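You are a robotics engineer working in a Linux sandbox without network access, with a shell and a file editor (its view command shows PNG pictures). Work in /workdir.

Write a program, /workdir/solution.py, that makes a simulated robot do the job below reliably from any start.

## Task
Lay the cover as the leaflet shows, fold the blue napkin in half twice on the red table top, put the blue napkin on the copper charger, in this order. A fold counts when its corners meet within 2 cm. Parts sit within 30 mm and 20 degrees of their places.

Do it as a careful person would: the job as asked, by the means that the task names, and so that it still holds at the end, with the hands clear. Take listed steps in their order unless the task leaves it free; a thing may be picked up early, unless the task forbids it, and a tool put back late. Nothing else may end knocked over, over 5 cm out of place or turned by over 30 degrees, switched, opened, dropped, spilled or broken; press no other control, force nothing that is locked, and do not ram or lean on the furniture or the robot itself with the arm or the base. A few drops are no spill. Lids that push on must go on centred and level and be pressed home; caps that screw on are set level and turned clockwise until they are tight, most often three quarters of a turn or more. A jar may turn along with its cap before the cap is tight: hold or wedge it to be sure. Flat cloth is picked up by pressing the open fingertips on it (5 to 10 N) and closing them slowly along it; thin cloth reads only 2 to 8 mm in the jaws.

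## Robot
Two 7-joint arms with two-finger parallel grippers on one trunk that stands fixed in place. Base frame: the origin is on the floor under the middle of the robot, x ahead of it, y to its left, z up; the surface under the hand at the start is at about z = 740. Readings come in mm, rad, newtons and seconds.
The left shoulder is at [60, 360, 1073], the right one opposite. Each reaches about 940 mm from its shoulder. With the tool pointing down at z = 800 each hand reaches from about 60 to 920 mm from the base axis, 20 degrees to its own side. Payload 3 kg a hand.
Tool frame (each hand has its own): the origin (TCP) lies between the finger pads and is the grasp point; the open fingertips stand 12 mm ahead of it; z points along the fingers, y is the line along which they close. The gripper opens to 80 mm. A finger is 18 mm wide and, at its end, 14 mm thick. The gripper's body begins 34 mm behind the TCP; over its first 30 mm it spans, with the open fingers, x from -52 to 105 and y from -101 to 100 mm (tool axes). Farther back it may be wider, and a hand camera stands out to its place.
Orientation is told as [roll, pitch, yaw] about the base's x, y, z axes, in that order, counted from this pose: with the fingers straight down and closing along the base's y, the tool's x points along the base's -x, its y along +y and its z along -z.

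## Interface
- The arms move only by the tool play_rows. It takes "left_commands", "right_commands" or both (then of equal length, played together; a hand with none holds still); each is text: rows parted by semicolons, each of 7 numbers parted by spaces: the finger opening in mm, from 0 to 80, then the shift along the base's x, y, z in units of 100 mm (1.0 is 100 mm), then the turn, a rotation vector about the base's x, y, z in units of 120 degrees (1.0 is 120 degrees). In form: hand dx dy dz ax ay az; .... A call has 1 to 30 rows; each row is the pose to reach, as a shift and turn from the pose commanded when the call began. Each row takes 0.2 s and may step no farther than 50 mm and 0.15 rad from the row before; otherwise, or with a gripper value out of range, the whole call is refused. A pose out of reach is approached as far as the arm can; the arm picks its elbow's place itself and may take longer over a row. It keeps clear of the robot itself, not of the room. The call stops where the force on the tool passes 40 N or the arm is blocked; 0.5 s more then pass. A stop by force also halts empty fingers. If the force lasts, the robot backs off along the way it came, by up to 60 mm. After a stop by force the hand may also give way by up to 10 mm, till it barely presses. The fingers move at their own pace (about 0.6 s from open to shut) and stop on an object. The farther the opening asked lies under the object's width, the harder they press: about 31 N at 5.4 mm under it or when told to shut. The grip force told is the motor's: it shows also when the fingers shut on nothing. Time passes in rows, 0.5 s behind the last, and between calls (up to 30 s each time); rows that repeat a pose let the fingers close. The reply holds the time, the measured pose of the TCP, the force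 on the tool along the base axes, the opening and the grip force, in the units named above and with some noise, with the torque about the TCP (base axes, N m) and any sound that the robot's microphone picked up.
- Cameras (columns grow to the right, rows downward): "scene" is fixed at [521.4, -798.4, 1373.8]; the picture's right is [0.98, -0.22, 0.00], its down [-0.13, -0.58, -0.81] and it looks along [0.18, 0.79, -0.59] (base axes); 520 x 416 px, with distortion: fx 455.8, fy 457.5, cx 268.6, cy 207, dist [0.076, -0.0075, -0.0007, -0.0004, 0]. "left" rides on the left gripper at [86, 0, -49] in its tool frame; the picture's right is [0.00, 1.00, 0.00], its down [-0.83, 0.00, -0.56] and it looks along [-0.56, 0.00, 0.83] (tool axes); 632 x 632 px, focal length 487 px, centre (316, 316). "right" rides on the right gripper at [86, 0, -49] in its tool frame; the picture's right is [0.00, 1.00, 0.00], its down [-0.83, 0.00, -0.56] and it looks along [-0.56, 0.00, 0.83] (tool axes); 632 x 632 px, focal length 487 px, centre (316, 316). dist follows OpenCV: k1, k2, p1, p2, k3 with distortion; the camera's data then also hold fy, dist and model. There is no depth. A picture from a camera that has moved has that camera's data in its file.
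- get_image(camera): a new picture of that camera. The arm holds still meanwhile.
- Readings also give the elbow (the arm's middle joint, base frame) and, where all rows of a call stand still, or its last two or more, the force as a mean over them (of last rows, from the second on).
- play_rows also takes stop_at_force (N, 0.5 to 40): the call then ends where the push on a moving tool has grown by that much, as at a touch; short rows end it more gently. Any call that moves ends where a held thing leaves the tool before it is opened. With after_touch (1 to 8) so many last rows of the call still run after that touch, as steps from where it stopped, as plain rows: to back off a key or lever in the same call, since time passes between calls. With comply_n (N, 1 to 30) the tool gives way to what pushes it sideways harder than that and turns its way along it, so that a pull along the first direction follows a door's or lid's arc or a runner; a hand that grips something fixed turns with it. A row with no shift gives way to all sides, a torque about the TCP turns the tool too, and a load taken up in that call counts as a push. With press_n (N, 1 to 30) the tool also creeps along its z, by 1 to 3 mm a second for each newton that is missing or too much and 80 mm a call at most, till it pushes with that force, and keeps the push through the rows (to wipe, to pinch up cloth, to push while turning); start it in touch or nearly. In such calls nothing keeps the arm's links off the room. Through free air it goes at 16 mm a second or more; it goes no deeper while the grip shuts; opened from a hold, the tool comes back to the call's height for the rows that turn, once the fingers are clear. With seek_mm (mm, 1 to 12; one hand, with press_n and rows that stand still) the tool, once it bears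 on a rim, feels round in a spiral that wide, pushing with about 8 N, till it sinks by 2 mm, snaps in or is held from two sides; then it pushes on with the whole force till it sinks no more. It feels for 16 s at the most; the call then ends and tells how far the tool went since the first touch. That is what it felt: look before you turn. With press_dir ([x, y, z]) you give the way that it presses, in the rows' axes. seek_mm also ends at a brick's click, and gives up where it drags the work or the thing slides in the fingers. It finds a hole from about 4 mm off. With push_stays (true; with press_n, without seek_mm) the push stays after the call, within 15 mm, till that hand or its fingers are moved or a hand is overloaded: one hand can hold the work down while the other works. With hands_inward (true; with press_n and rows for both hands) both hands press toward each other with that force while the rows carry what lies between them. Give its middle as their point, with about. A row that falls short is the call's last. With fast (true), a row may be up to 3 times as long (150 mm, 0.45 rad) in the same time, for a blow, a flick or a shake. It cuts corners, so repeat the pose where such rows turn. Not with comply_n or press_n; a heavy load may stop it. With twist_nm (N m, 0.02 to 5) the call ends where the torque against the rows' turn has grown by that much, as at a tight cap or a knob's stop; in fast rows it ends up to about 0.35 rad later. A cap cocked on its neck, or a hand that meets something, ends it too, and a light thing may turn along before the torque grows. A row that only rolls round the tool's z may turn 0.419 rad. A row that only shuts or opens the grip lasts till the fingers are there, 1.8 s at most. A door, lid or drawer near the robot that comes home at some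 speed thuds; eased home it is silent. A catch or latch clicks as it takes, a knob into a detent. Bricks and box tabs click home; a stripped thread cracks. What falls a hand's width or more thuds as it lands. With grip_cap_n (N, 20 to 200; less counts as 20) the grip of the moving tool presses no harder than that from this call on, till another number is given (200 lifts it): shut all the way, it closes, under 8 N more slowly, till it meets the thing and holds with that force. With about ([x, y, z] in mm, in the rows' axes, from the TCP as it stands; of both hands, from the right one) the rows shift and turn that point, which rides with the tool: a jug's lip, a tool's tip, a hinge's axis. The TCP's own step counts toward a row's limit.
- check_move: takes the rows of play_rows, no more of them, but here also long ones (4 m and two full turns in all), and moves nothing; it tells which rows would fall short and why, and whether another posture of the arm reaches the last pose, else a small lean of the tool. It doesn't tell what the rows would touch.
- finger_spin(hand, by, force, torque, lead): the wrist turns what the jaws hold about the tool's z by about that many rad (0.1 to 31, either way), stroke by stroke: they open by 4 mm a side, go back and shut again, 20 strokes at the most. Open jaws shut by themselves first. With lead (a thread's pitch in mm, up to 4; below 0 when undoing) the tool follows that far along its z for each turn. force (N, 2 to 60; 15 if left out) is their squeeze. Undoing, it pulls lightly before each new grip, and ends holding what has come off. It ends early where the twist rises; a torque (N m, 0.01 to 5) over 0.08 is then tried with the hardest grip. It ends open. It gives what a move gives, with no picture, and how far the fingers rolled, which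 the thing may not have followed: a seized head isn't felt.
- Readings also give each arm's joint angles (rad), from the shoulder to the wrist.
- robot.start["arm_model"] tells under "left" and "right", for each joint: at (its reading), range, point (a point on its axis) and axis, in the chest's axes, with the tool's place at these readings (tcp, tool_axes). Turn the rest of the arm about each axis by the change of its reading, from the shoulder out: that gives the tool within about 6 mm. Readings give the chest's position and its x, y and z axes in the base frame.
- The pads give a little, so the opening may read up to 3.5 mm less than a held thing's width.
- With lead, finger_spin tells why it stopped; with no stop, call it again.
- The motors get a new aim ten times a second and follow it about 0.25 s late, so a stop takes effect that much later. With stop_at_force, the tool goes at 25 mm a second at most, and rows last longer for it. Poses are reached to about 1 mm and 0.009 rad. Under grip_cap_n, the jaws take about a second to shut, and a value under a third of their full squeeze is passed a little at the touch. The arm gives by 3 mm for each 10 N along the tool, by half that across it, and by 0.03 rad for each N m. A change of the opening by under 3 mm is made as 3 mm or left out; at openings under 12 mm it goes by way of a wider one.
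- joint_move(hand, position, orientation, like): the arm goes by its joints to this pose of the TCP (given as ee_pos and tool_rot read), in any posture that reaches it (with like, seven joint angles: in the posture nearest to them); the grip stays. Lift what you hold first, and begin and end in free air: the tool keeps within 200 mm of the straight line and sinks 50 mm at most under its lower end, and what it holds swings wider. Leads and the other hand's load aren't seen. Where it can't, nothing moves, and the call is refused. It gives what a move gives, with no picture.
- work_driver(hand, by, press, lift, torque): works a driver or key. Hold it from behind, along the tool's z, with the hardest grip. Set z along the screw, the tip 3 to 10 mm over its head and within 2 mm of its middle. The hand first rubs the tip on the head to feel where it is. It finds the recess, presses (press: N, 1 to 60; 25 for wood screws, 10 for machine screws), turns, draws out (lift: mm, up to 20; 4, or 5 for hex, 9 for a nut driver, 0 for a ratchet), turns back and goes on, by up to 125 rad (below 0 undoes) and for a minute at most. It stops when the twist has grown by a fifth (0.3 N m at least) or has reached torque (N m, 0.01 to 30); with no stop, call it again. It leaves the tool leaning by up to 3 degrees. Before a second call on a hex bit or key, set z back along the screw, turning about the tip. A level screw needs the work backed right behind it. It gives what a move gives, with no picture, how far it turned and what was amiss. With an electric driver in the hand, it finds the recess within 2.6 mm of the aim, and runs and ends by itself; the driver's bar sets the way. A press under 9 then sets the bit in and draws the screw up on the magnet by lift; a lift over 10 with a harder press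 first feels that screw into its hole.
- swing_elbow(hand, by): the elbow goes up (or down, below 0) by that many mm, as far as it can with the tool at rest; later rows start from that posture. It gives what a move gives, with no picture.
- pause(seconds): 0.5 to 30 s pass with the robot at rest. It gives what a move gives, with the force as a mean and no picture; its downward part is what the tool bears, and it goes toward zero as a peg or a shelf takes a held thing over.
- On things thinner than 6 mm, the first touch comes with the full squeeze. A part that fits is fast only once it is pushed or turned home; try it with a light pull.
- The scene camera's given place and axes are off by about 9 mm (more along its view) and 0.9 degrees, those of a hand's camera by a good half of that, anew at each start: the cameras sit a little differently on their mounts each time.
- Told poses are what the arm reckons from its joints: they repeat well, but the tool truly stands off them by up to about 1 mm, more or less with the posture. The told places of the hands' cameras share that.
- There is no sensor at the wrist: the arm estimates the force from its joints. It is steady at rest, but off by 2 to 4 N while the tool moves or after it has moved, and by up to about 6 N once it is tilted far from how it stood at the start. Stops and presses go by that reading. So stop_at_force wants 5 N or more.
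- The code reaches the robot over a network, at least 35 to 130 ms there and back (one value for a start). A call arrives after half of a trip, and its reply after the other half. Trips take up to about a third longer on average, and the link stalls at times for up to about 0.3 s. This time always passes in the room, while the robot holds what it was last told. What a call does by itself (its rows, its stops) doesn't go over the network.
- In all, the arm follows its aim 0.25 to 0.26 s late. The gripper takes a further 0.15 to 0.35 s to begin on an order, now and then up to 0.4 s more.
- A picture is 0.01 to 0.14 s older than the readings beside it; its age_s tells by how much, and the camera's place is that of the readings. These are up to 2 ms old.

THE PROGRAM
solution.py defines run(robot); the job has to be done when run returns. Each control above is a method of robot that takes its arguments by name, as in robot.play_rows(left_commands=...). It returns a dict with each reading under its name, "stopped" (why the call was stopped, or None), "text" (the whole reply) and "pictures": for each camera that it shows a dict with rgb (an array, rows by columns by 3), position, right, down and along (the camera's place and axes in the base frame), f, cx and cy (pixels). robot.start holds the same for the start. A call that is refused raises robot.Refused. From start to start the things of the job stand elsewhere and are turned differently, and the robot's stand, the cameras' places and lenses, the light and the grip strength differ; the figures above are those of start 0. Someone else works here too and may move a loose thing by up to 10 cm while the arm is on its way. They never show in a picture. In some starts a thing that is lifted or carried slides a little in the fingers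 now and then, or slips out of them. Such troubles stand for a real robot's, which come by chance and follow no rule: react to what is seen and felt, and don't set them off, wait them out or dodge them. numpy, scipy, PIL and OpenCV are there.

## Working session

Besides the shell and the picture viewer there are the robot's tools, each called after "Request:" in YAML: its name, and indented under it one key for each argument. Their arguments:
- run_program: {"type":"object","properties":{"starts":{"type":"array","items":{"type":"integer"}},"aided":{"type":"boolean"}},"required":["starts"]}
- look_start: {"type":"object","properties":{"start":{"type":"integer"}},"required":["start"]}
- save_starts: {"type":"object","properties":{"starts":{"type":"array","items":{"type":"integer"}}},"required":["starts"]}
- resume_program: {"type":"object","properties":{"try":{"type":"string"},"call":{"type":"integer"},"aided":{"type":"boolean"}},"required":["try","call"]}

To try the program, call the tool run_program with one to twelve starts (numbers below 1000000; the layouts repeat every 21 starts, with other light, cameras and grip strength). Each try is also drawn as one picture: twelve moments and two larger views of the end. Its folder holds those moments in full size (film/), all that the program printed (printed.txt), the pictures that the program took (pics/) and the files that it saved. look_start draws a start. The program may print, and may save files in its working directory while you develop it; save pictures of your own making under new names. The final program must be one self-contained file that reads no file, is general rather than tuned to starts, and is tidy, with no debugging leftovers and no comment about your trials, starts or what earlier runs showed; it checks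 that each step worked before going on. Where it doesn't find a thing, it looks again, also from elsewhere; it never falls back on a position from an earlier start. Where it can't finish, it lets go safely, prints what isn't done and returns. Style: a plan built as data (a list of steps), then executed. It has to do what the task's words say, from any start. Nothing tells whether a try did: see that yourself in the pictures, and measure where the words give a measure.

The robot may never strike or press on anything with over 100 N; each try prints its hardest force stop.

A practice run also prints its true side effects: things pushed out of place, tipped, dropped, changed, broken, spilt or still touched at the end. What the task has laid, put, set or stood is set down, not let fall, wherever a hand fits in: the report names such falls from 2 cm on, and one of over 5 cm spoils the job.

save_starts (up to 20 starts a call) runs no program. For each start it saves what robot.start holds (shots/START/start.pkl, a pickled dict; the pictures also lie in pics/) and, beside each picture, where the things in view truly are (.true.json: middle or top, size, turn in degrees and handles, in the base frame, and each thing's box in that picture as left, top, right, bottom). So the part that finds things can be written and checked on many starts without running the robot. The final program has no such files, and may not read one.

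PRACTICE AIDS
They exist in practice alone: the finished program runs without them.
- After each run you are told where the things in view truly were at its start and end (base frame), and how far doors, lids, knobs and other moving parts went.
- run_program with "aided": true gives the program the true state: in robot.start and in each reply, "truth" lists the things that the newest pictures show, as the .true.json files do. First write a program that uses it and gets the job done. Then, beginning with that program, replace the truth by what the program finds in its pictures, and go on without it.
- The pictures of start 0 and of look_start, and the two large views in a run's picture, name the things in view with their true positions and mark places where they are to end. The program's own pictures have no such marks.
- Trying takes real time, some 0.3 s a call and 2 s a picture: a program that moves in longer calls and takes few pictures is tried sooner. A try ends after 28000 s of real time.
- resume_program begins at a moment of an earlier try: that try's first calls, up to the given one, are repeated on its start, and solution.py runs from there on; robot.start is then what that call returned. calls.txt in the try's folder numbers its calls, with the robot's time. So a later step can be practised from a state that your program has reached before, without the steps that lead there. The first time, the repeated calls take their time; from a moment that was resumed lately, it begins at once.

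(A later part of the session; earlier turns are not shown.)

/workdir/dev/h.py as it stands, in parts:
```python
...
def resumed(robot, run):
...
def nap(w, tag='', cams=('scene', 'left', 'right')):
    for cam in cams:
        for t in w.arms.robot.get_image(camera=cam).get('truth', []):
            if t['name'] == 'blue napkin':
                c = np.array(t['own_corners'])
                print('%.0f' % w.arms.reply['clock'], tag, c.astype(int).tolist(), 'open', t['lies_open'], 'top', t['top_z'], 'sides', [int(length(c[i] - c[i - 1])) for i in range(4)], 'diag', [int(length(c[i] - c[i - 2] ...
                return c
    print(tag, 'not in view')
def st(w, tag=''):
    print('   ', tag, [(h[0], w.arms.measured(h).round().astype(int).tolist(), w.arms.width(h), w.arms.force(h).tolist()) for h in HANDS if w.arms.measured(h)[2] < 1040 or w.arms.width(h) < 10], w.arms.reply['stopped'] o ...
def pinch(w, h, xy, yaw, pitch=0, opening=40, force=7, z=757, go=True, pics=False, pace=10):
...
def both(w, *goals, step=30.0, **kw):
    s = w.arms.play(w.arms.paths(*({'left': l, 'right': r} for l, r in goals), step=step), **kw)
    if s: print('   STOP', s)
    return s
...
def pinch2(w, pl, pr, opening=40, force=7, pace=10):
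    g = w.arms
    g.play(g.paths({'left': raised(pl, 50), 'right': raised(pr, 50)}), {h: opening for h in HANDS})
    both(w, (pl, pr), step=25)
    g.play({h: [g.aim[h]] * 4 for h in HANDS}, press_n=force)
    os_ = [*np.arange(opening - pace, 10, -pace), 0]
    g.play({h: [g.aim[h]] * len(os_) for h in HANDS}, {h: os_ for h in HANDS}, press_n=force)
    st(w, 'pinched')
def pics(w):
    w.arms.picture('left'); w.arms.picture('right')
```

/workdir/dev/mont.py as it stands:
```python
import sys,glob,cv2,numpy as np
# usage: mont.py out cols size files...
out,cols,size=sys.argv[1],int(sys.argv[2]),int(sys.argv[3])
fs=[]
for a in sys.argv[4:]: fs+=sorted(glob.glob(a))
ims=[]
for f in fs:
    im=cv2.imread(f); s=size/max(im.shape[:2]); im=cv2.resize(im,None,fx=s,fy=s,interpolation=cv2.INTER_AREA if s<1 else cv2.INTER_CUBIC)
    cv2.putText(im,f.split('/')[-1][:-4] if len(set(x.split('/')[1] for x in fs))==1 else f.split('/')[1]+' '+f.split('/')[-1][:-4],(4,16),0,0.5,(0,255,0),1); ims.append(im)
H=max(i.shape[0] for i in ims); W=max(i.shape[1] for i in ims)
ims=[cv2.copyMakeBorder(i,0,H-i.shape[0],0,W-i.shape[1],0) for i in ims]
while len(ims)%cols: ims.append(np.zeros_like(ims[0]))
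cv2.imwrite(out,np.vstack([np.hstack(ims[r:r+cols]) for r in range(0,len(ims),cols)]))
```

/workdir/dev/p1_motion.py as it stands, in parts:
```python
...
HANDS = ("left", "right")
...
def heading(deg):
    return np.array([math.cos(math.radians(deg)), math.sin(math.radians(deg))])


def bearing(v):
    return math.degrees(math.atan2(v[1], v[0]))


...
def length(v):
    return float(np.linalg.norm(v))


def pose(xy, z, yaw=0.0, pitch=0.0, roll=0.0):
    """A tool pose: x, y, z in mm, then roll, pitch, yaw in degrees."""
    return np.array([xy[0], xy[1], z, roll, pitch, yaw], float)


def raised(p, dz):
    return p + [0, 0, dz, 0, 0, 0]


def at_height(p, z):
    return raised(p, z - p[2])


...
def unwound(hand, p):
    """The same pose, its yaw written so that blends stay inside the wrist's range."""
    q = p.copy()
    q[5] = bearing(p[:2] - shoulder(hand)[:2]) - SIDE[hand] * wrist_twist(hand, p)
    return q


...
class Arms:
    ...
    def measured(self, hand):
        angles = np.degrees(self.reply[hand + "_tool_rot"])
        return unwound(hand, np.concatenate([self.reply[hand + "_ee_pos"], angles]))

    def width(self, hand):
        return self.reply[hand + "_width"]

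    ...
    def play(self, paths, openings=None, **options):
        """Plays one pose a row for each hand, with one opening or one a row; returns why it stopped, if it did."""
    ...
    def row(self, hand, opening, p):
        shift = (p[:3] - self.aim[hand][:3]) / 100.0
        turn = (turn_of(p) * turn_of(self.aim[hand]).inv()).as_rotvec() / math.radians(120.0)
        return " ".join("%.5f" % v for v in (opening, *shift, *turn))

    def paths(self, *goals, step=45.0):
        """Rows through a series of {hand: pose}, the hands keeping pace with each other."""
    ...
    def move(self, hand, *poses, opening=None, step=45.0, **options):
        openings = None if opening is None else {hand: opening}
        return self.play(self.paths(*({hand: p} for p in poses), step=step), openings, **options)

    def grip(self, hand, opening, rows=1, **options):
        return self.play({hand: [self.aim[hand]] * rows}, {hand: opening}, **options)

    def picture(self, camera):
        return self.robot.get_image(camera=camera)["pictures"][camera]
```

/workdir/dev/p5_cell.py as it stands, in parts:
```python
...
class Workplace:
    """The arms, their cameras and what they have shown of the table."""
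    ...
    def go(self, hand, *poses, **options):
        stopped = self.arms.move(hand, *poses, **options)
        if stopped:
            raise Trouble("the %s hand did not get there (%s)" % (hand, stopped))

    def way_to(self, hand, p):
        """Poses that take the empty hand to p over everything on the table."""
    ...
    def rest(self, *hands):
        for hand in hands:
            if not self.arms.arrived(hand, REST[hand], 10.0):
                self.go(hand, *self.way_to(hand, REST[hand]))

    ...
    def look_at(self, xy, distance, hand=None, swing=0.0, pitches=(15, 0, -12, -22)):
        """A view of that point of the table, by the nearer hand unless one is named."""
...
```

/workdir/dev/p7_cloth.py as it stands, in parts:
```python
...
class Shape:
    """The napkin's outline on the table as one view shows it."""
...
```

Request:
resume_program:
  try: "runs/027_start13"
  call: 219
  aided: true

```text
start 13: the program ran to its end; ended at 378 s after 35 calls; force stops 0; side effects: none; picture: runs/030_start13/film.png
truly, at the start (base frame, mm): dessert fork middle [850.0, 287.0, 746.0], turned -96.0 degrees; dessert spoon middle [761.0, 247.0, 747.0], turned -101.0 degrees; blue shot glass middle [680.0, 106.0, 774.0], turned -60.0 degrees; pink favour box middle [670.0, -462.0, 761.0], turned -80.0 degrees; gold tea light middle [842.0, -21.0, 755.0], turned -86.0 degrees; blue napkin middle [588.0, 220.0, 758.0], its own corners [[619.0, 304.0, 742.0], [673.0, 174.0, 741.0], [638.0, 104.0, 741.0], [505.0, 228.0, 741.0]], 29% lying open; red table top top [810.0, 0.0, 740.0], turned -90.0 degrees; cover charger top [650.0, -170.0, 745.0], turned -90.0 degrees; copper charger middle [650.0, -170.0, 747.0], turned -90.0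 degrees
truly, at the end (base frame, mm): dessert fork middle [630.0, 12.0, 746.0], turned -2.0 degrees; dessert spoon middle [625.0, -359.0, 747.0], turned 0.0 degrees; blue shot glass middle [796.0, -312.0, 774.0], turned -151.0 degrees; pink favour box middle [809.0, -44.0, 761.0], turned -91.0 degrees; gold tea light middle [843.0, -173.0, 755.0], turned -86.0 degrees; blue napkin middle [636.0, 215.0, 747.0], its own corners [[556.0, 292.0, 748.0], [563.0, 289.0, 744.0], [571.0, 314.0, 741.0], [554.0, 277.0, 741.0]], 26% lying open; red table top top [810.0, 0.0, 740.0], turned -90.0 degrees; cover charger top [650.0, -170.0, 745.0], turned -90.0 degrees
    pinched [('l', [697, 268, 754, 0, 0, 0], 2.8, [0.1, 0.4, 8.3])] 
350 tent [[568, 427, 743], [570, 420, 741], [575, 103, 741], [572, 114, 744]] open 0.45 top 780.0 sides [313, 7, 317, 11] diag [324, 306]
353 left [[557, 430, 743], [560, 423, 741], [569, 93, 741], [566, 104, 744]] open 0.48 top 765.0 sides [326, 7, 330, 11] diag [337, 319]
    pinched [('l', [633, 268, 754, 0, 0, 0], 3.2, [0.2, 2.2, 7.6])] 
     [('l', [631, 267, 796, 0, 1, 0], 3.0, [0.3, 0.2, 0.1])] 
365 lift [[554, 398, 743], [557, 391, 741], [566, 113, 741], [562, 130, 744]] open 0.4 top 803.0 sides [268, 7, 278, 17] diag [285, 261]
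     [('l', [632, 268, 930, 0, 0, 0], 3.0, [-0.2, -1.1, -2.1])] 
367 hang [[570, 278, 768], [567, 275, 774], [574, 246, 746], [564, 242, 769]] open 0.08 top 933.0 sides [36, 7, 40, 25] diag [39, 33]
     [('l', [632, 148, 762, 0, 0, 0], 3.0, [-0.6, 0.2, 1.4])] 
372 laid [[557, 292, 748], [563, 289, 744], [571, 314, 741], [554, 277, 741]] open 0.25 top 781.0 sides [16, 7, 26, 40] diag [27, 15]
376 free [[556, 292, 748], [563, 289, 744], [571, 314, 741], [554, 277, 741]] open 0.26 top 770.0 sides [16, 8, 26, 40] diag [27, 15]
378 end [[556, 292, 748], [563, 289, 744], [571, 314, 741], [554, 277, 741]] open 0.26 top 770.0 sides [16, 8, 26, 40] diag [27, 15]
```

```bash
cd /workdir; python3 dev/mont.py tmp/a.png 5 300 'runs/030_start13/pics/*left.png'
```

```text
(no output)
```

View /workdir/tmp/a.png

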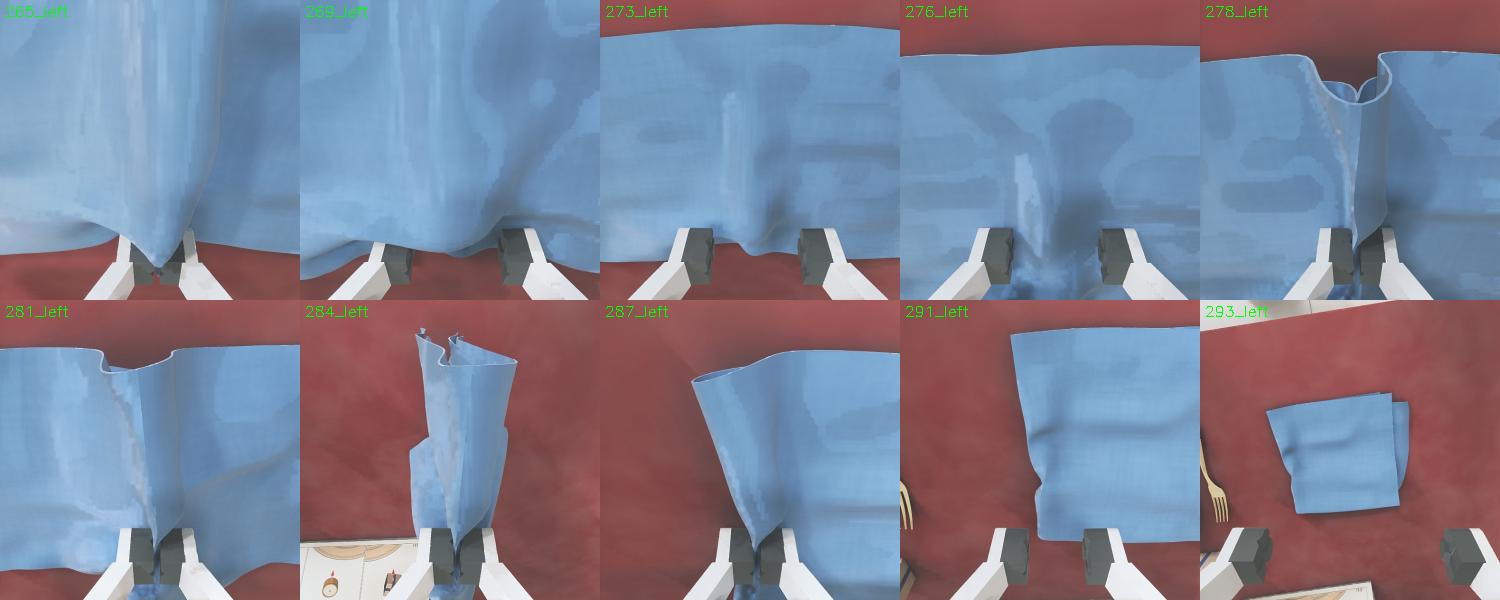

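```bash
cd /workdir && cat > dev/e10.py <<'E'


def run(robot):
    w = resumed(robot, '015_start13'); g = w.arms; h = 'left'
    m = np.array([640., 268])
    pinch(w, h, m, 0, opening=40, force=27, z=760, pics=True)
    g.move(h, pose(m, 800, 0), step=15); st(w); nap(w, 'lift'); g.picture(h)
    g.move(h, pose(m, 930, 0), step=20); nap(w, 'hang'); g.picture(h)
    g.move(h, pose(m + [0, 80], 925, 0), pose(m + [0, 20], 880, 0), pose(m + [0, -70], 790, 0), pose(m + [0, -110], 768, 0), pose(m + [0, -120], 762, 0), step=15)
    g.grip(h, 25, rows=2); g.move(h, raised(g.aim[h], 70), step=12); nap(w, 'free'); g.picture(h)
    v = w.look_at(np.array([630, 230]), 330, 'left')
    o = Shape(v, 746).outline; y0 = o[np.abs(o[:, 0] - 635) < 30, 1].min(); print('edge', y0)
    pinch(w, h, (635, y0 + 10), 0, opening=44, force=7, z=764, pics=True)
    m = np.array([635, y0 + 10])
    g.move(h, pose(m, 800, 0), pose(m + [0, 30], 940, 0), step=20); st(w); nap(w, 'hang'); g.picture(h)
    c = w.table.charger
    g.move(h, pose(c + [0, 105], 940, 0), step=25); g.move(h, pose(c + [0, 105], 925, 0), pose(c + [0, 45], 885, 0), pose(c + [0, -40], 800, 0), pose(c + [0, -65], 778, 0), pose(c + [0, -75], 772, 0), step=15)
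    nap(w, 'laid'); g.picture(h)
    g.grip(h, 25, rows=2); g.move(h, raised(g.aim[h], 90), step=12); g.picture(h)
    w.look_at(c, 380, 'left'); nap(w, 'end')
E
./mk.sh p1_motion.py p2_view.py p3_parts.py p4_table.py p5_cell.py p6_cover.py p7_cloth.py h.py e10.py
```

```text
1285 ../solution.py
```

Request:
resume_program:
  try: "runs/027_start13"
  call: 219
  aided: true

```text
start 13: the program ran to its end; ended at 389 s after 38 calls; force stops 0; side effects: none; picture: runs/031_start13/film.png
truly, at the start (base frame, mm): dessert fork middle [850.0, 287.0, 746.0], turned -96.0 degrees; dessert spoon middle [761.0, 247.0, 747.0], turned -101.0 degrees; blue shot glass middle [680.0, 106.0, 774.0], turned -60.0 degrees; pink favour box middle [670.0, -462.0, 761.0], turned -80.0 degrees; gold tea light middle [842.0, -21.0, 755.0], turned -86.0 degrees; blue napkin middle [588.0, 220.0, 758.0], its own corners [[619.0, 304.0, 742.0], [673.0, 174.0, 741.0], [638.0, 104.0, 741.0], [505.0, 228.0, 741.0]], 29% lying open; red table top top [810.0, 0.0, 740.0], turned -90.0 degrees; cover charger top [650.0, -170.0, 745.0], turned -90.0 degrees; copper charger middle [650.0, -170.0, 747.0], turned -90.0 degrees
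truly, at the end (base frame, mm): dessert fork middle [630.0, 12.0, 746.0], turned -2.0 degrees; dessert spoon middle [625.0, -359.0, 747.0], turned 0.0 degrees; blue shot glass middle [796.0, -312.0, 774.0], turned -151.0 degrees; pink favour box middle [809.0, -44.0, 761.0], turned -91.0 degrees; gold tea light middle [843.0, -173.0, 755.0], turned -86.0 degrees; blue napkin middle [662.0, -113.0, 754.0], its own corners [[568.0, -66.0, 752.0], [705.0, 24.0, 758.0], [653.0, 13.0, 749.0], [601.0, -91.0, 745.0]], 33% lying open; red table top top [810.0, 0.0, 740.0], turned -90.0 degrees; cover charger top [650.0, -170.0, 745.0], turned -90.0 degrees; copper charger middle [650.0, -170.0, 747.0], turned -90.0 degrees
    pinched [('l', [644, 267, 754, 0, 0, 0], 3.5, [-1.6, 0.2, 27.6])] 
   STOP fell short [] {'left': ([636.0, 269.0, 786.0, 0.0, 0.0, 0.0], [640.0, 268.0, 800.0, 0.0, 0.0, -0.0])}
     [('l', [636, 269, 786, 0, 0, 0], 2.1, [0.3, 0.6, -1.2])] 
350 lift [[548, 424, 744], [556, 427, 741], [558, 103, 741], [548, 127, 745]] open 0.46 top 787.0 sides [297, 9, 324, 26] diag [321, 300]
352 hang [[559, 285, 754], [616, 362, 741], [609, 156, 741], [560, 257, 762]] open 0.18 top 930.0 sides [29, 96, 206, 114] diag [138, 120]
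361 free [[553, 312, 750], [646, 370, 741], [640, 176, 740], [565, 294, 741]] open 0.28 top 771.0 sides [23, 109, 194, 139] diag [161, 111]
edge 138.0
    pinched [('l', [636, 148, 754, 0, 0, 0], 3.7, [-0.4, 0.2, 6.5])] 
     [('l', [633, 178, 935, 0, 0, 0], 2.1, [0.6, -0.1, -0.5])] 
377 hang [[564, 186, 771], [655, 272, 741], [633, 103, 741], [576, 158, 774]] open 0.14 top 947.0 sides [30, 128, 170, 85] diag [112, 142]
   STOP fell short ['left hand out of reach, approached as far as the arm can: row 14 (row 14: the arm is stretched; short by 14.0 mm and 0.0 rad)'] {'left': ([649.0, -190.0, 820.0, -0.0, -0.0, 0.0], [649.0, -245.0, 772.0, 0.0, 0.0, 0.0])}
383 laid [[567, -69, 752], [705, 26, 757], [653, 14, 749], [599, -90, 746]] open 0.24 top 831.0 sides [38, 167, 53, 117] diag [119, 157]
388 end [[568, -66, 752], [705, 24, 758], [653, 13, 749], [601, -91, 745]] open 0.33 top 779.0 sides [41, 164, 53, 116] diag [116, 155]
```

```bash
cd /workdir; python3 dev/mont.py tmp/a.png 6 270 'runs/031_start13/pics/*left.png'
```

```text
(no output)
```

View /workdir/tmp/a.png

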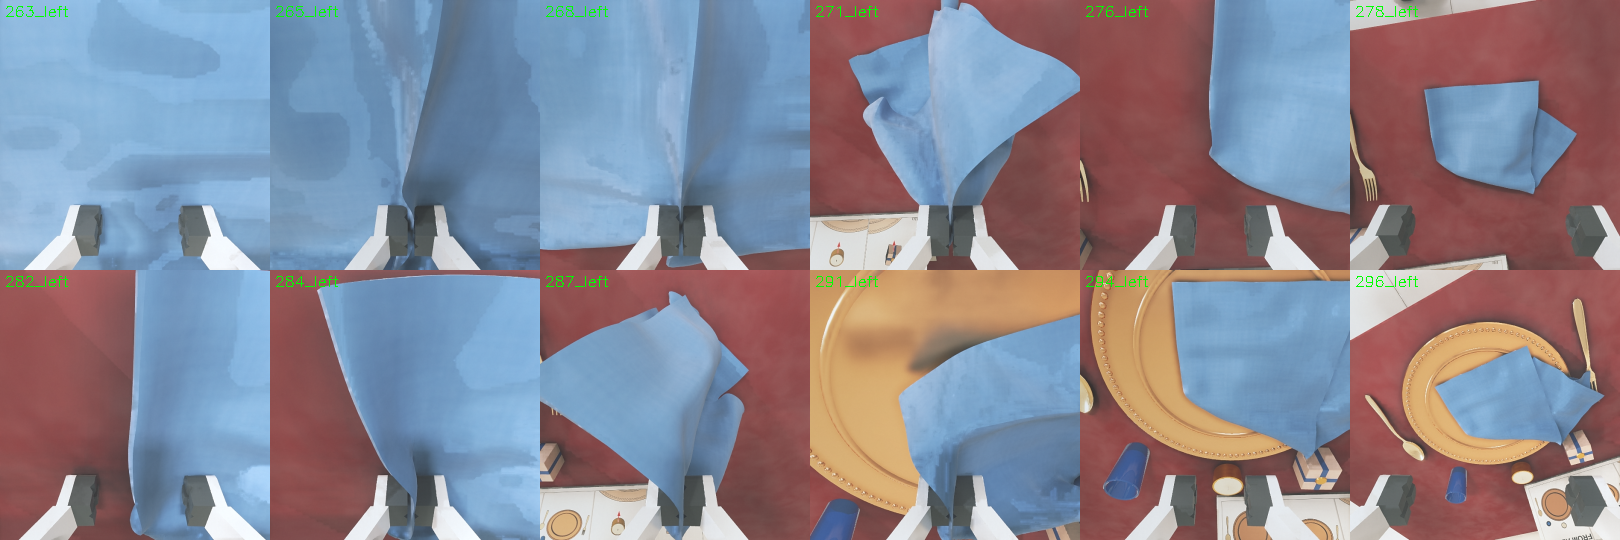

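```bash
cd /workdir && cat > dev/e10.py <<'E'


def run(robot):
    w = resumed(robot, '015_start13'); g = w.arms; h = 'left'
    m = np.array([678., 268])
    pinch(w, h, m, 0, opening=44, force=7, z=760, pics=True)
    g.move(h, pose(m, 800, 0), step=15); st(w); nap(w, 'lift'); g.picture(h)
    g.move(h, pose(m, 945, 0), step=20); st(w); nap(w, 'hang'); g.picture(h)
    g.move(h, pose(m + [0, 80], 935, 0), pose(m + [0, 20], 880, 0), pose(m + [0, -70], 790, 0), pose(m + [0, -110], 768, 0), pose(m + [0, -120], 762, 0), step=15)
    g.grip(h, 25, rows=2); g.move(h, raised(g.aim[h], 70), step=12); nap(w, 'free'); g.picture(h)
    v = w.look_at(np.array([630, 230]), 330, 'left')
E
./mk.sh p1_motion.py p2_view.py p3_parts.py p4_table.py p5_cell.py p6_cover.py p7_cloth.py h.py e10.py
```

```text
1276 ../solution.py
```

Request:
resume_program:
  try: "runs/027_start13"
  call: 219
  aided: true

```text
start 13: the program ran to its end; ended at 365 s after 19 calls; force stops 0; side effects: none; picture: runs/032_start13/film.png
truly, at the start (base frame, mm): dessert fork middle [850.0, 287.0, 746.0], turned -96.0 degrees; dessert spoon middle [761.0, 247.0, 747.0], turned -101.0 degrees; blue shot glass middle [680.0, 106.0, 774.0], turned -60.0 degrees; pink favour box middle [670.0, -462.0, 761.0], turned -80.0 degrees; gold tea light middle [842.0, -21.0, 755.0], turned -86.0 degrees; blue napkin middle [588.0, 220.0, 758.0], its own corners [[619.0, 304.0, 742.0], [673.0, 174.0, 741.0], [638.0, 104.0, 741.0], [505.0, 228.0, 741.0]], 29% lying open; red table top top [810.0, 0.0, 740.0], turned -90.0 degrees; cover charger top [650.0, -170.0, 745.0], turned -90.0 degrees; copper charger middle [650.0, -170.0, 747.0], turned -90.0 degrees
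truly, at the end (base frame, mm): dessert fork middle [630.0, 12.0, 746.0], turned -2.0 degrees; dessert spoon middle [625.0, -359.0, 747.0], turned 0.0 degrees; blue shot glass middle [796.0, -312.0, 774.0], turned -151.0 degrees; pink favour box middle [809.0, -44.0, 761.0], turned -91.0 degrees; gold tea light middle [843.0, -173.0, 755.0], turned -86.0 degrees; blue napkin middle [636.0, 210.0, 750.0], its own corners [[596.0, 305.0, 756.0], [586.0, 300.0, 742.0], [574.0, 295.0, 741.0], [555.0, 266.0, 741.0]], 22% lying open; red table top top [810.0, 0.0, 740.0], turned -90.0 degrees; cover charger top [650.0, -170.0, 745.0], turned -90.0 degrees
    pinched [('l', [679, 268, 754, 0, 0, 0], 4.4, [2.4, -0.2, 5.8])] 
     [('l', [676, 268, 796, 0, 0, 0], 2.1, [-0.6, 0.1, -0.9])] 
351 lift [[560, 409, 743], [562, 406, 741], [561, 120, 741], [556, 131, 744]] open 0.4 top 801.0 sides [278, 4, 286, 12] diag [289, 275]
     [('l', [678, 268, 945, 0, 0, 0], 2.1, [1.1, 0.6, -1.4])] 
353 hang [[619, 265, 761], [610, 262, 759], [602, 275, 759], [590, 274, 770]] open 0.09 top 950.0 sides [31, 9, 15, 16] diag [19, 25]
363 free [[596, 305, 756], [586, 300, 742], [574, 295, 741], [555, 266, 741]] open 0.22 top 785.0 sides [58, 17, 13, 34] diag [28, 46]
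```

```bash
cd /workdir; python3 dev/mont.py tmp/a.png 6 270 'runs/032_start13/pics/*left.png'
```

```text
(no output)
```

View /workdir/tmp/a.png

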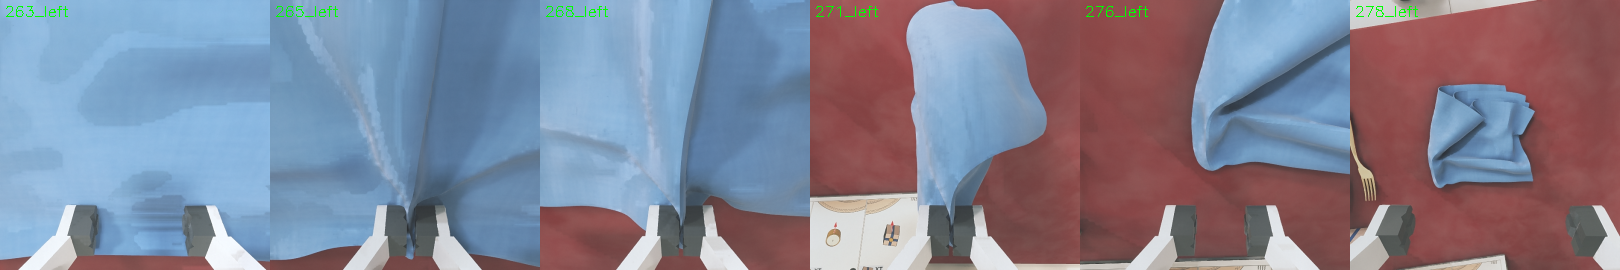

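```bash
cd /workdir && cat > dev/e10.py <<'E'


def run(robot):
    w = resumed(robot, '015_start13'); g = w.arms
    L, R = np.array([696., 268]), np.array([566., 268])
    pinch(w, 'left', L, 180, opening=50, force=7, z=760, pitch=-10)
    g.move('left', pose(L, 772, 180, -18), step=10); c = nap(w, 'tent'); g.picture('left')
    R = np.array([c[:, 0].mean() + 14, 268])
    w.go('right', *w.way_to('right', pose(R - [30, 0], 860, 0, -15)), pose(R - [12, 0], 805, 0, -15), opening=50); g.picture('right')
    pinch(w, 'right', R, 0, opening=50, force=7, z=760, pitch=-15, go=False, pics=True); nap(w, 'both')
    def at(y, z): return pose((700, y), z, 180, -15), pose((568, y), z, 0, -15)
    both(w, at(268, 800), step=15); st(w); nap(w, 'lift'); pics(w)
    both(w, at(268, 930), step=20); st(w); nap(w, 'hang')
    both(w, at(310, 925), at(250, 880), at(160, 790), at(120, 768), at(110, 763), step=15); st(w); nap(w, 'laid')
    g.play({h: [g.aim[h]] * 2 for h in HANDS}, {h: 20 for h in HANDS})
    both(w, at(110, 830), step=12); nap(w, 'free'); pics(w)
    w.rest('right'); w.look_at(np.array([630, 200]), 330, 'left')
E
./mk.sh p1_motion.py p2_view.py p3_parts.py p4_table.py p5_cell.py p6_cover.py p7_cloth.py h.py e10.py
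```

```text
1282 ../solution.py
```

Request:
resume_program:
  try: "runs/027_start13"
  call: 219
  aided: true

```text
start 13: the program crashed; ended at 359 s after 8 calls; force stops 0; side effects: cover napkin is still touched; picture: runs/033_start13/film.png
truly, at the start (base frame, mm): dessert fork middle [850.0, 287.0, 746.0], turned -96.0 degrees; dessert spoon middle [761.0, 247.0, 747.0], turned -101.0 degrees; blue shot glass middle [680.0, 106.0, 774.0], turned -60.0 degrees; pink favour box middle [670.0, -462.0, 761.0], turned -80.0 degrees; gold tea light middle [842.0, -21.0, 755.0], turned -86.0 degrees; blue napkin middle [588.0, 220.0, 758.0], its own corners [[619.0, 304.0, 742.0], [673.0, 174.0, 741.0], [638.0, 104.0, 741.0], [505.0, 228.0, 741.0]], 29% lying open; red table top top [810.0, 0.0, 740.0], turned -90.0 degrees; cover charger top [650.0, -170.0, 745.0], turned -90.0 degrees; copper charger middle [650.0, -170.0, 747.0], turned -90.0 degrees
truly, at the end (base frame, mm): dessert fork middle [630.0, 12.0, 746.0], turned -2.0 degrees; dessert spoon middle [625.0, -359.0, 747.0], turned 0.0 degrees; blue shot glass middle [796.0, -312.0, 774.0], turned -151.0 degrees; pink favour box middle [809.0, -44.0, 761.0], turned -91.0 degrees; gold tea light middle [843.0, -173.0, 755.0], turned -86.0 degrees; blue napkin middle [638.0, 263.0, 745.0], its own corners [[573.0, 431.0, 743.0], [574.0, 423.0, 741.0], [574.0, 101.0, 741.0], [569.0, 111.0, 744.0]], 45% lying open; red table top top [810.0, 0.0, 740.0], turned -90.0 degrees; cover charger top [650.0, -170.0, 745.0], turned -90.0 degrees; leaflet middle [996.0, 26.0, 873.0], turned -86.0 degrees; copper charger middle [650.0, -170.0, 747.0], turned -90.0 degrees
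    pinched [('l', [696, 267, 755, 0, -10, -180], 2.5, [0.4, 0.5, 6.8])] 
355 tent [[573, 431, 743], [574, 423, 741], [574, 101, 741], [568, 111, 744]] open 0.46 top 778.0 sides [320, 8, 322, 12] diag [330, 312]
   STOP fell short ['right hand out of reach, approached as far as the arm can: row 17 (row 17: the arm would meet the other arm; short by 29.0 mm and 0.017 rad)'] {'right': ([537.0, 167.0, 904.0, 0.0, -13.0, -0.0], [574.0, 268.0, 805.0, 0.0, -15.0, 0.0])}
Traceback (most recent call last):
  File "solution.py", line 1274, in run
    w.go('right', *w.way_to('right', pose(R - [30, 0], 860, 0, -15)), pose(R - [12, 0], 805, 0, -15), opening=50); g.picture('right')
    ~~~~^^^^^^^^^^^^^^^^^^^^^^^^^^^^^^^^^^^^^^^^^^^^^^^^^^^^^^^^^^^^^^^^^^^^^^^^^^^^^^^^^^^^^^^^^^^^^^^^^^^^^^^^^
  File "solution.py", line 868, in go
    raise Trouble("the %s hand did not get there (%s)" % (hand, stopped))
<run_path>.Trouble: the right hand did not get there (fell short)
```

```bash
cd /workdir; python3 dev/mont.py tmp/a.png 6 270 'runs/033_start13/pics/*left.png' 'runs/033_start13/pics/*right.png' 'runs/033_start13/film/0[47]*'
```

```text
(no output)
```

View /workdir/tmp/a.png

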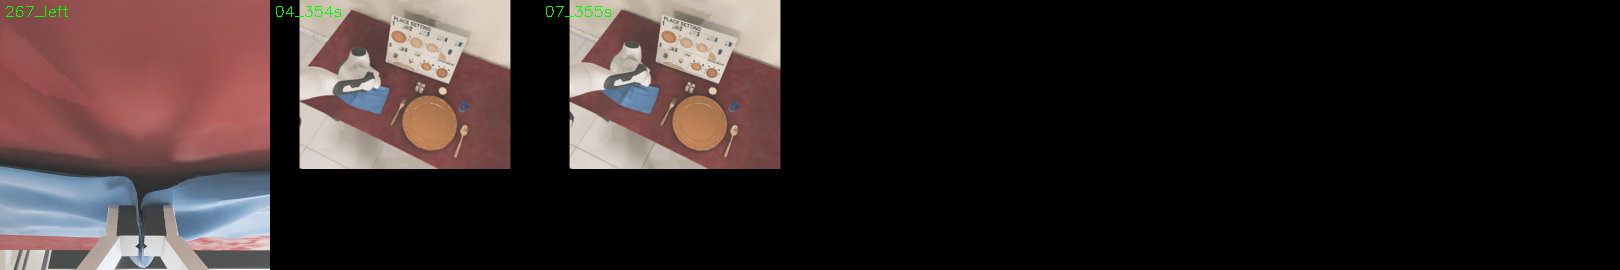

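```bash
cd /workdir && cat > dev/e12.py <<'E'


def run(robot):
    w = Workplace(robot); g = w.arms
    def pair(c, phi, gap, z, pl, pr):
        e = heading(phi) * gap / 2
        return {'left': unwound('left', pose(c + e, z, phi + 180, pl)), 'right': unwound('right', pose(c - e, z, phi, pr))}
    g.play(g.paths(pair(np.array([560., 200]), 90, 400, 950, 0, 0)))
    def ok(*goals):
        P = g.paths(*goals, step=90)
        P = {h: [P[h][i] for i in np.unique(np.linspace(0, len(P[h]) - 1, 14).astype(int))] for h in P}
        r = robot.check_move(**{h + '_commands': '; '.join(g.row(h, 30, p) for p in P[h]) for h in P})
        return r['text']
    first = True
    for c in ([620, 120], [620, 220], [620, 320]):
        for gap, phis, pitches in ((132, (75, 90, 105, 120, 135, 150), (0, -8, -16)), (298, (10, 20, 30, 45), (0,))):
            for pitch in pitches:
                out = []
                for phi in phis:
                    s = ''
                    for z in (930, 757):
                        t = ok(pair(np.array(c, float), phi, gap + 120, 930, pitch, pitch), pair(np.array(c, float), phi, gap, z, pitch, pitch))
                        if first: print(t[:500]); first = False
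                        s += 'M' if 'other arm' in t else 'S' if 'stretched' in t else 'x' if 'short by' in t else '.'
                    out.append('%d:%s' % (phi, s))
                print(c, gap, pitch, ' '.join(out), flush=True)
E
./mk.sh p1_motion.py p2_view.py p3_parts.py p4_table.py p5_cell.py p6_cover.py p7_cloth.py h.py e12.py
```

```text
1291 ../solution.py
```

Request:
run_program:
  starts: [13]
  aided: true

```text
start 13: the program ran to its end; ended at 8 s after 133 calls; force stops 0; side effects: none; picture: runs/034_start13/film.png
truly, at the start (base frame, mm): dessert fork middle [850.0, 287.0, 746.0], turned -96.0 degrees; dessert spoon middle [761.0, 247.0, 747.0], turned -101.0 degrees; blue shot glass middle [680.0, 106.0, 774.0], turned -60.0 degrees; pink favour box middle [670.0, -462.0, 761.0], turned -80.0 degrees; gold tea light middle [842.0, -21.0, 755.0], turned -86.0 degrees; blue napkin middle [588.0, 220.0, 758.0], its own corners [[619.0, 304.0, 742.0], [673.0, 174.0, 741.0], [638.0, 104.0, 741.0], [505.0, 228.0, 741.0]], 29% lying open; red table top top [810.0, 0.0, 740.0], turned -90.0 degrees; cover charger top [650.0, -170.0, 745.0], turned -90.0 degrees; copper charger middle [650.0, -170.0, 747.0], turned -90.0 degrees
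truly, at the end (base frame, mm): dessert fork middle [850.0, 287.0, 746.0], turned -96.0 degrees; dessert spoon middle [761.0, 247.0, 747.0], turned -101.0 degrees; blue shot glass middle [680.0, 106.0, 774.0], turned -60.0 degrees; pink favour box middle [670.0, -462.0, 761.0], turned -80.0 degrees; gold tea light middle [842.0, -21.0, 755.0], turned -86.0 degrees; blue napkin middle [588.0, 220.0, 758.0], its own corners [[619.0, 304.0, 742.0], [673.0, 174.0, 741.0], [638.0, 104.0, 741.0], [505.0, 228.0, 741.0]], 29% lying open; red table top top [810.0, 0.0, 740.0], turned -90.0 degrees; cover charger top [650.0, -170.0, 745.0], turned -90.0 degrees; copper charger middle [650.0, -170.0, 747.0], turned -90.0 degrees; leaflet middle [996.0, 26.0, 873.0], turned -86.0 degrees
every row is in reach
[620, 120] 132 0 75:.. 90:.. 105:.. 120:.. 135:.. 150:M.
[620, 120] 132 -8 75:.. 90:.. 105:.. 120:.. 135:.. 150:..
[620, 120] 132 -16 75:.. 90:.. 105:.. 120:.. 135:.. 150:SS
[620, 120] 298 0 10:.. 20:.. 30:.. 45:..
[620, 220] 132 0 75:.. 90:.. 105:.. 120:.. 135:SS 150:SS
[620, 220] 132 -8 75:.. 90:.. 105:.. 120:.. 135:SS 150:SS
[620, 220] 132 -16 75:.. 90:.. 105:.. 120:.. 135:SS 150:SS
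[620, 220] 298 0 10:.. 20:.. 30:.. 45:..
[620, 320] 132 0 75:SS 90:SS 105:SS 120:SS 135:SS 150:SS
[620, 320] 132 -8 75:.. 90:SS 105:SS 120:SS 135:SS 150:SS
[620, 320] 132 -16 75:.. 90:.. 105:SS 120:SS 135:SS 150:SS
[620, 320] 298 0 10:.. 20:.. 30:.. 45:..
```

```bash
cd /workdir && cat >> dev/h.py <<'E'
def pair(c, phi, gap, z, pitch=0, roll=0):
    e = heading(phi) * gap / 2; c = np.asarray(c, float)
    return pose(c + e, z, phi + 180, pitch, roll), pose(c - e, z, phi, pitch, -roll)
def opened(w, o=20, rows=2):
    w.arms.play({h: [w.arms.aim[h]] * rows for h in HANDS}, {h: o for h in HANDS})
def up(w, dz, step=12):
    both(w, [raised(w.arms.aim[h], dz) for h in HANDS], step=step)
E
cat > dev/e10.py <<'E'


def run(robot):
    w = resumed(robot, '015_start13'); g = w.arms
    g.opening = {h: 0.0 for h in HANDS}
    both(w, pair((760, 262), 90, 296, 820, 0, 25), pair((775, 262), 90, 296, 790, 0, 25), step=10)
    opened(w); both(w, pair((760, 262), 90, 296, 830, 0, 25), step=12); c = nap(w, 'flat')
    ml, mr = (c[0] + c[1])[:2] / 2, (c[2] + c[3])[:2] / 2
    m, phi, gap = (ml + mr) / 2, bearing(ml - mr), length(ml - mr) - 32
    pinch2(w, *pair(m, phi, gap, 757))
    both(w, pair(m, phi, gap, 800), pair(m, phi, gap, 935), step=20); nap(w, 'hang')
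    both(w, *[pair((640, 265), a, gap, 935) for a in (70, 50, 30, 12)], step=30); st(w); nap(w, 'turned')
    both(w, pair((640, 265), 12, gap, 920), pair((640, 205), 8, gap, 880), pair((640, 115), 5, gap, 790), pair((640, 85), 5, gap, 768), pair((640, 75), 5, gap, 762), step=15)
    opened(w); up(w, 70); c = nap(w, 'fold 1')
    a, b = (c[0] + c[1])[:2] / 2, (c[2] + c[3])[:2] / 2
    phi = bearing(a - b) + 90; e = heading(phi); m = (a + b) / 2 - 82 * e
    L, R = pair(m, phi, 132, 760)
    both(w, *[pair(m, q, 298, 860) for q in (30, 60, phi)]); both(w, pair(m, phi, 160, 810, -8))
    pinch(w, 'right', R[:2], phi, opening=50, force=7, z=760, go=False) if g.move('right', raised(R, 45), opening=50) is None else 0
    g.move('right', pose(R[:2], 772, phi, -12), step=10); c = nap(w, 'tent'); pics(w)
    L = pose(c[:, :2].mean(axis=0) - 15 * e, 760, phi + 180)
    L[:2] -= ((L[:2] - m) @ heading(phi - 90)) * heading(phi - 90)
    g.move('left', raised(L, 45), opening=50); g.picture('left')
    pinch(w, 'left', L[:2], phi + 180, opening=50, force=7, z=760, go=False, pics=True); nap(w, 'both')
    gap = 132
    both(w, pair(m, phi, gap, 800), step=15); st(w); nap(w, 'lift'); pics(w)
    both(w, pair(m, phi, gap, 935), step=20); nap(w, 'hang')
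    y = m[1] + 10
    both(w, *[pair((x, y), 90, gap, z) for x, z in ((730, 935), (730, 920), (670, 880), (580, 790), (550, 770), (540, 765))], step=15); st(w)
    opened(w); up(w, 70); nap(w, 'fold 2'); pics(w)
E
./mk.sh p1_motion.py p2_view.py p3_parts.py p4_table.py p5_cell.py p6_cover.py p7_cloth.py h.py e10.py
```

```text
1302 ../solution.py
```

Request:
resume_program:
  try: "runs/025_start13"
  call: 180
  aided: true

```text
start 13: the program ran to its end; ended at 374 s after 46 calls; force stops 0; side effects: none; picture: runs/035_start13/film.png
truly, at the start (base frame, mm): dessert fork middle [850.0, 287.0, 746.0], turned -96.0 degrees; dessert spoon middle [761.0, 247.0, 747.0], turned -101.0 degrees; blue shot glass middle [680.0, 106.0, 774.0], turned -60.0 degrees; pink favour box middle [670.0, -462.0, 761.0], turned -80.0 degrees; gold tea light middle [842.0, -21.0, 755.0], turned -86.0 degrees; blue napkin middle [588.0, 220.0, 758.0], its own corners [[619.0, 304.0, 742.0], [673.0, 174.0, 741.0], [638.0, 104.0, 741.0], [505.0, 228.0, 741.0]], 29% lying open; red table top top [810.0, 0.0, 740.0], turned -90.0 degrees; cover charger top [650.0, -170.0, 745.0], turned -90.0 degrees; copper charger middle [650.0, -170.0, 747.0], turned -90.0 degrees
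truly, at the end (base frame, mm): dessert fork middle [630.0, 12.0, 746.0], turned -2.0 degrees; dessert spoon middle [625.0, -359.0, 747.0], turned 0.0 degrees; blue shot glass middle [796.0, -312.0, 774.0], turned -151.0 degrees; pink favour box middle [809.0, -44.0, 761.0], turned -91.0 degrees; gold tea light middle [843.0, -173.0, 755.0], turned -86.0 degrees; blue napkin middle [599.0, 167.0, 745.0], its own corners [[686.0, 250.0, 743.0], [689.0, 219.0, 743.0], [685.0, 234.0, 741.0], [660.0, 258.0, 741.0]], 28% lying open; red table top top [810.0, 0.0, 740.0], turned -90.0 degrees; cover charger top [650.0, -170.0, 745.0], turned -90.0 degrees; copper charger middle [650.0, -170.0, 747.0], turned -90.0 degrees
303 flat [[492, 435, 743], [823, 425, 741], [821, 101, 747], [498, 109, 745]] open 0.96 top 751.0 sides [326, 331, 324, 323] diag [468, 453]
    pinched [('l', [659, 414, 753, 0, 0, -90], 2.1, [-0.9, 0.3, 6.9]), ('r', [659, 122, 753, 0, 0, 91], 2.3, [1.8, 0.9, 7.1])] 
317 hang [[652, 435, 764], [662, 430, 768], [668, 98, 768], [665, 109, 767]] open 0.09 top 932.0 sides [326, 11, 332, 11] diag [337, 321]
     [('l', [784, 295, 935, 0, 0, -168], 2.1, [0.9, 0.0, -0.7]), ('r', [497, 234, 935, 0, 0, 12], 2.3, [1.3, -0.7, -0.2])] 
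321 turned [[806, 300, 768], [801, 289, 772], [473, 235, 772], [484, 240, 771]] open 0.09 top 936.0 sides [327, 12, 332, 12] diag [339, 320]
328 fold 1 [[797, 244, 743], [790, 235, 741], [459, 204, 741], [469, 212, 744]] open 0.5 top 756.0 sides [329, 11, 332, 13] diag [340, 321]
    pinched [('l', [629, 222, 810, 0, -8, -85], 20.0, [0.1, 1.0, -0.8]), ('r', [644, 77, 753, 0, 0, 95], 3.0, [1.2, 1.2, 6.9])] 
350 tent [[801, 212, 743], [793, 204, 741], [469, 182, 741], [477, 191, 744]] open 0.46 top 777.0 sides [324, 11, 324, 12] diag [333, 316]
    pinched [('l', [634, 182, 754, 0, 0, -85], 9.0, [-0.8, -0.1, 7.5]), ('r', [642, 75, 768, 0, -12, 96], 3.0, [0.5, -0.4, 0.0])] 
360 both [[781, 225, 742], [779, 213, 741], [486, 194, 741], [498, 204, 744]] open 0.42 top 776.0 sides [283, 12, 293, 15] diag [296, 281]
     [('l', [630, 205, 797, 0, 0, -85], 3.0, [1.3, -5.2, -0.4]), ('r', [642, 79, 801, 0, 0, 95], 2.8, [2.2, 5.2, -1.1])] 
362 lift [[757, 243, 743], [759, 225, 741], [492, 206, 741], [507, 224, 744]] open 0.4 top 809.0 sides [250, 18, 267, 23] diag [267, 252]
364 hang [[653, 237, 781], [633, 203, 766], [609, 224, 767], [601, 244, 793]] open 0.07 top 944.0 sides [53, 42, 31, 33] diag [47, 58]
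     [('l', [540, 220, 765, 0, 0, -90], 3.2, [0.8, -5.1, 0.0]), ('r', [540, 88, 767, 0, 0, 90], 3.0, [1.9, 5.0, 1.2])] 
374 fold 2 [[686, 250, 743], [689, 219, 743], [685, 234, 741], [660, 258, 741]] open 0.28 top 764.0 sides [27, 31, 15, 34] diag [16, 48]
```

```bash
cd /workdir; python3 dev/mont.py tmp/a.png 5 300 'runs/035_start13/pics/*left.png' 'runs/035_start13/pics/*right.png'
```

```text
(no output)
```

View /workdir/tmp/a.png

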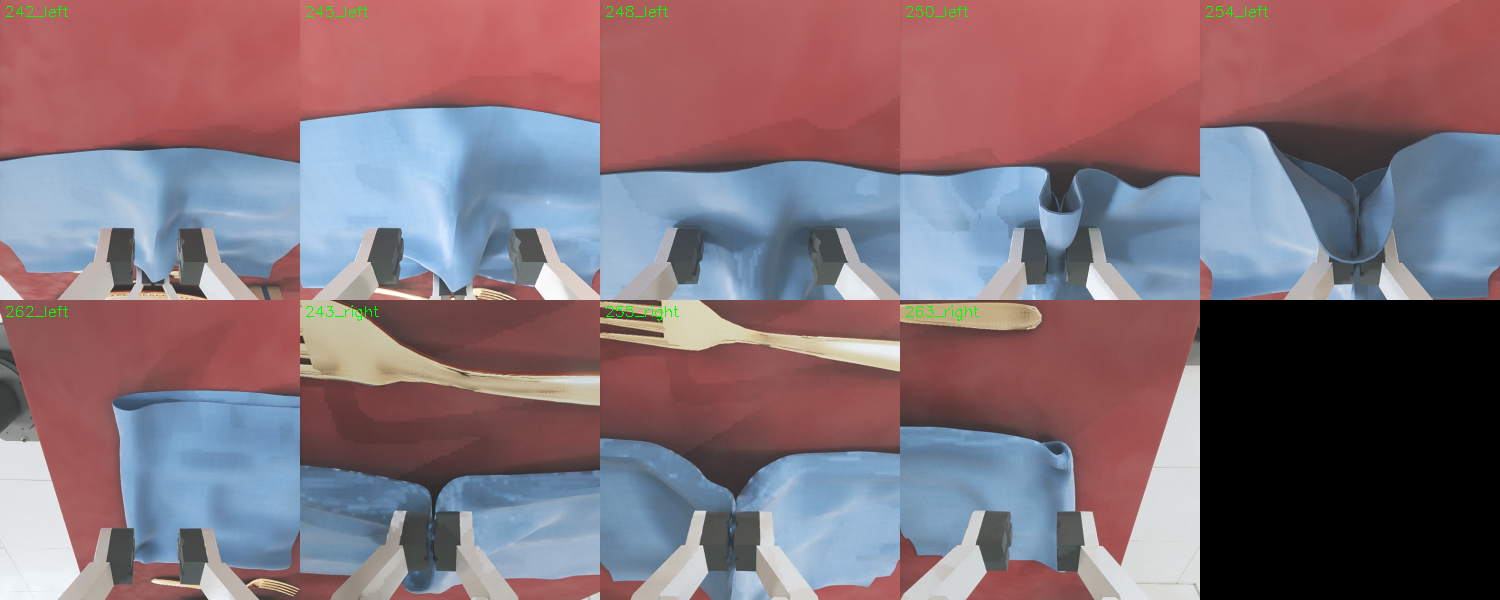

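```bash
cd /workdir && cat > dev/e10.py <<'E'


def run(robot):
    w = resumed(robot, '015_start13'); g = w.arms; h = 'left'
    def cs():
        for t in robot.get_image(camera=h)['truth']:
            if t['name'] == 'blue napkin': return np.array(t['own_corners'])
    c = cs()
    for k, (idx, inward, o, d) in enumerate([((0, 1), -45, 56, 16), ((3, 2), 45, 60, 24), ((0, 1), -45, 44, 24), ((3, 2), 45, 50, 12)]):
        xy = c[list(idx), :2].mean(axis=0) + d * heading(inward)
        p = unwound(h, pose(xy, 758, inward))
        g.move(h, at_height(g.aim[h], max(g.aim[h][2], 810)), raised(p, 45), opening=o); g.move(h, p, step=25)
        g.grip(h, o, rows=4, press_n=7)
        os_ = [*np.arange(o - 10, 10, -10), 0]
        g.play({h: [g.aim[h]] * len(os_)}, {h: os_}, press_n=7); w0 = g.width(h); g.picture(h)
        g.move(h, raised(g.aim[h], 45), step=15); c = cs()
        print(k, o, d, w0, g.width(h), (c[list(idx)] - g.measured(h)[:3]).round().tolist(), flush=True)
        g.move(h, raised(p, 2) - [*(6 * heading(inward)), 0, 0, 0, 0], step=15); g.grip(h, 50); g.move(h, raised(p, 50)); c = cs()
        print('    ', c[list(idx)].tolist())
E
./mk.sh p1_motion.py p2_view.py p3_parts.py p4_table.py p5_cell.py p6_cover.py p7_cloth.py h.py e10.py
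```

```text
1291 ../solution.py
```

Request:
resume_program:
  try: "runs/027_start13"
  call: 219
  aided: true

```text
start 13: the program ran to its end; ended at 407 s after 45 calls; force stops 0; side effects: none; picture: runs/036_start13/film.png
truly, at the start (base frame, mm): dessert fork middle [850.0, 287.0, 746.0], turned -96.0 degrees; dessert spoon middle [761.0, 247.0, 747.0], turned -101.0 degrees; blue shot glass middle [680.0, 106.0, 774.0], turned -60.0 degrees; pink favour box middle [670.0, -462.0, 761.0], turned -80.0 degrees; gold tea light middle [842.0, -21.0, 755.0], turned -86.0 degrees; blue napkin middle [588.0, 220.0, 758.0], its own corners [[619.0, 304.0, 742.0], [673.0, 174.0, 741.0], [638.0, 104.0, 741.0], [505.0, 228.0, 741.0]], 29% lying open; red table top top [810.0, 0.0, 740.0], turned -90.0 degrees; cover charger top [650.0, -170.0, 745.0], turned -90.0 degrees; copper charger middle [650.0, -170.0, 747.0], turned -90.0 degrees
truly, at the end (base frame, mm): dessert fork middle [630.0, 12.0, 746.0], turned -2.0 degrees; dessert spoon middle [625.0, -359.0, 747.0], turned 0.0 degrees; blue shot glass middle [796.0, -312.0, 774.0], turned -151.0 degrees; pink favour box middle [809.0, -44.0, 761.0], turned -91.0 degrees; gold tea light middle [843.0, -173.0, 755.0], turned -86.0 degrees; blue napkin middle [601.0, 273.0, 745.0], its own corners [[527.0, 426.0, 762.0], [524.0, 434.0, 742.0], [516.0, 121.0, 759.0], [523.0, 123.0, 768.0]], 46% lying open; red table top top [810.0, 0.0, 740.0], turned -90.0 degrees; cover charger top [650.0, -170.0, 745.0], turned -90.0 degrees; copper charger middle [650.0, -170.0, 747.0], turned -90.0 degrees
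0 56 16 2.3 2.3 [[-7.0, 7.0, 11.0], [-6.0, 6.0, -8.0]]
     [[551.0, 439.0, 766.0], [554.0, 442.0, 741.0]]
1 60 24 3.5 3.2 [[-7.0, -6.0, 9.0], [-14.0, -16.0, 7.0]]
     [[546.0, 120.0, 770.0], [528.0, 122.0, 758.0]]
2 44 24 2.5 2.5 [[-16.0, 14.0, 10.0], [-16.0, 17.0, 0.0]]
     [[535.0, 434.0, 765.0], [531.0, 441.0, 750.0]]
3 50 12 3.0 2.8 [[-4.0, -4.0, 5.0], [-10.0, -10.0, -0.0]]
     [[523.0, 123.0, 768.0], [516.0, 121.0, 759.0]]
```

```bash
cd /workdir && cat > tmp/crop.py <<'E'
import glob,cv2,numpy as np,sys
fs=[f for a in sys.argv[3:] for f in sorted(glob.glob(a))][int(sys.argv[2]):]
cols=int(sys.argv[1])
ims=[cv2.resize(cv2.imread(f)[250:632,125:507],(260,260)) for f in fs]
while len(ims)%cols: ims.append(ims[0]*0)
cv2.imwrite('tmp/a.png',np.vstack([np.hstack(ims[k:k+cols]) for k in range(0,len(ims),cols)]))
E
python3 tmp/crop.py 6 1 'runs/036_start13/pics/*left.png'
```

```text
(no output)
```

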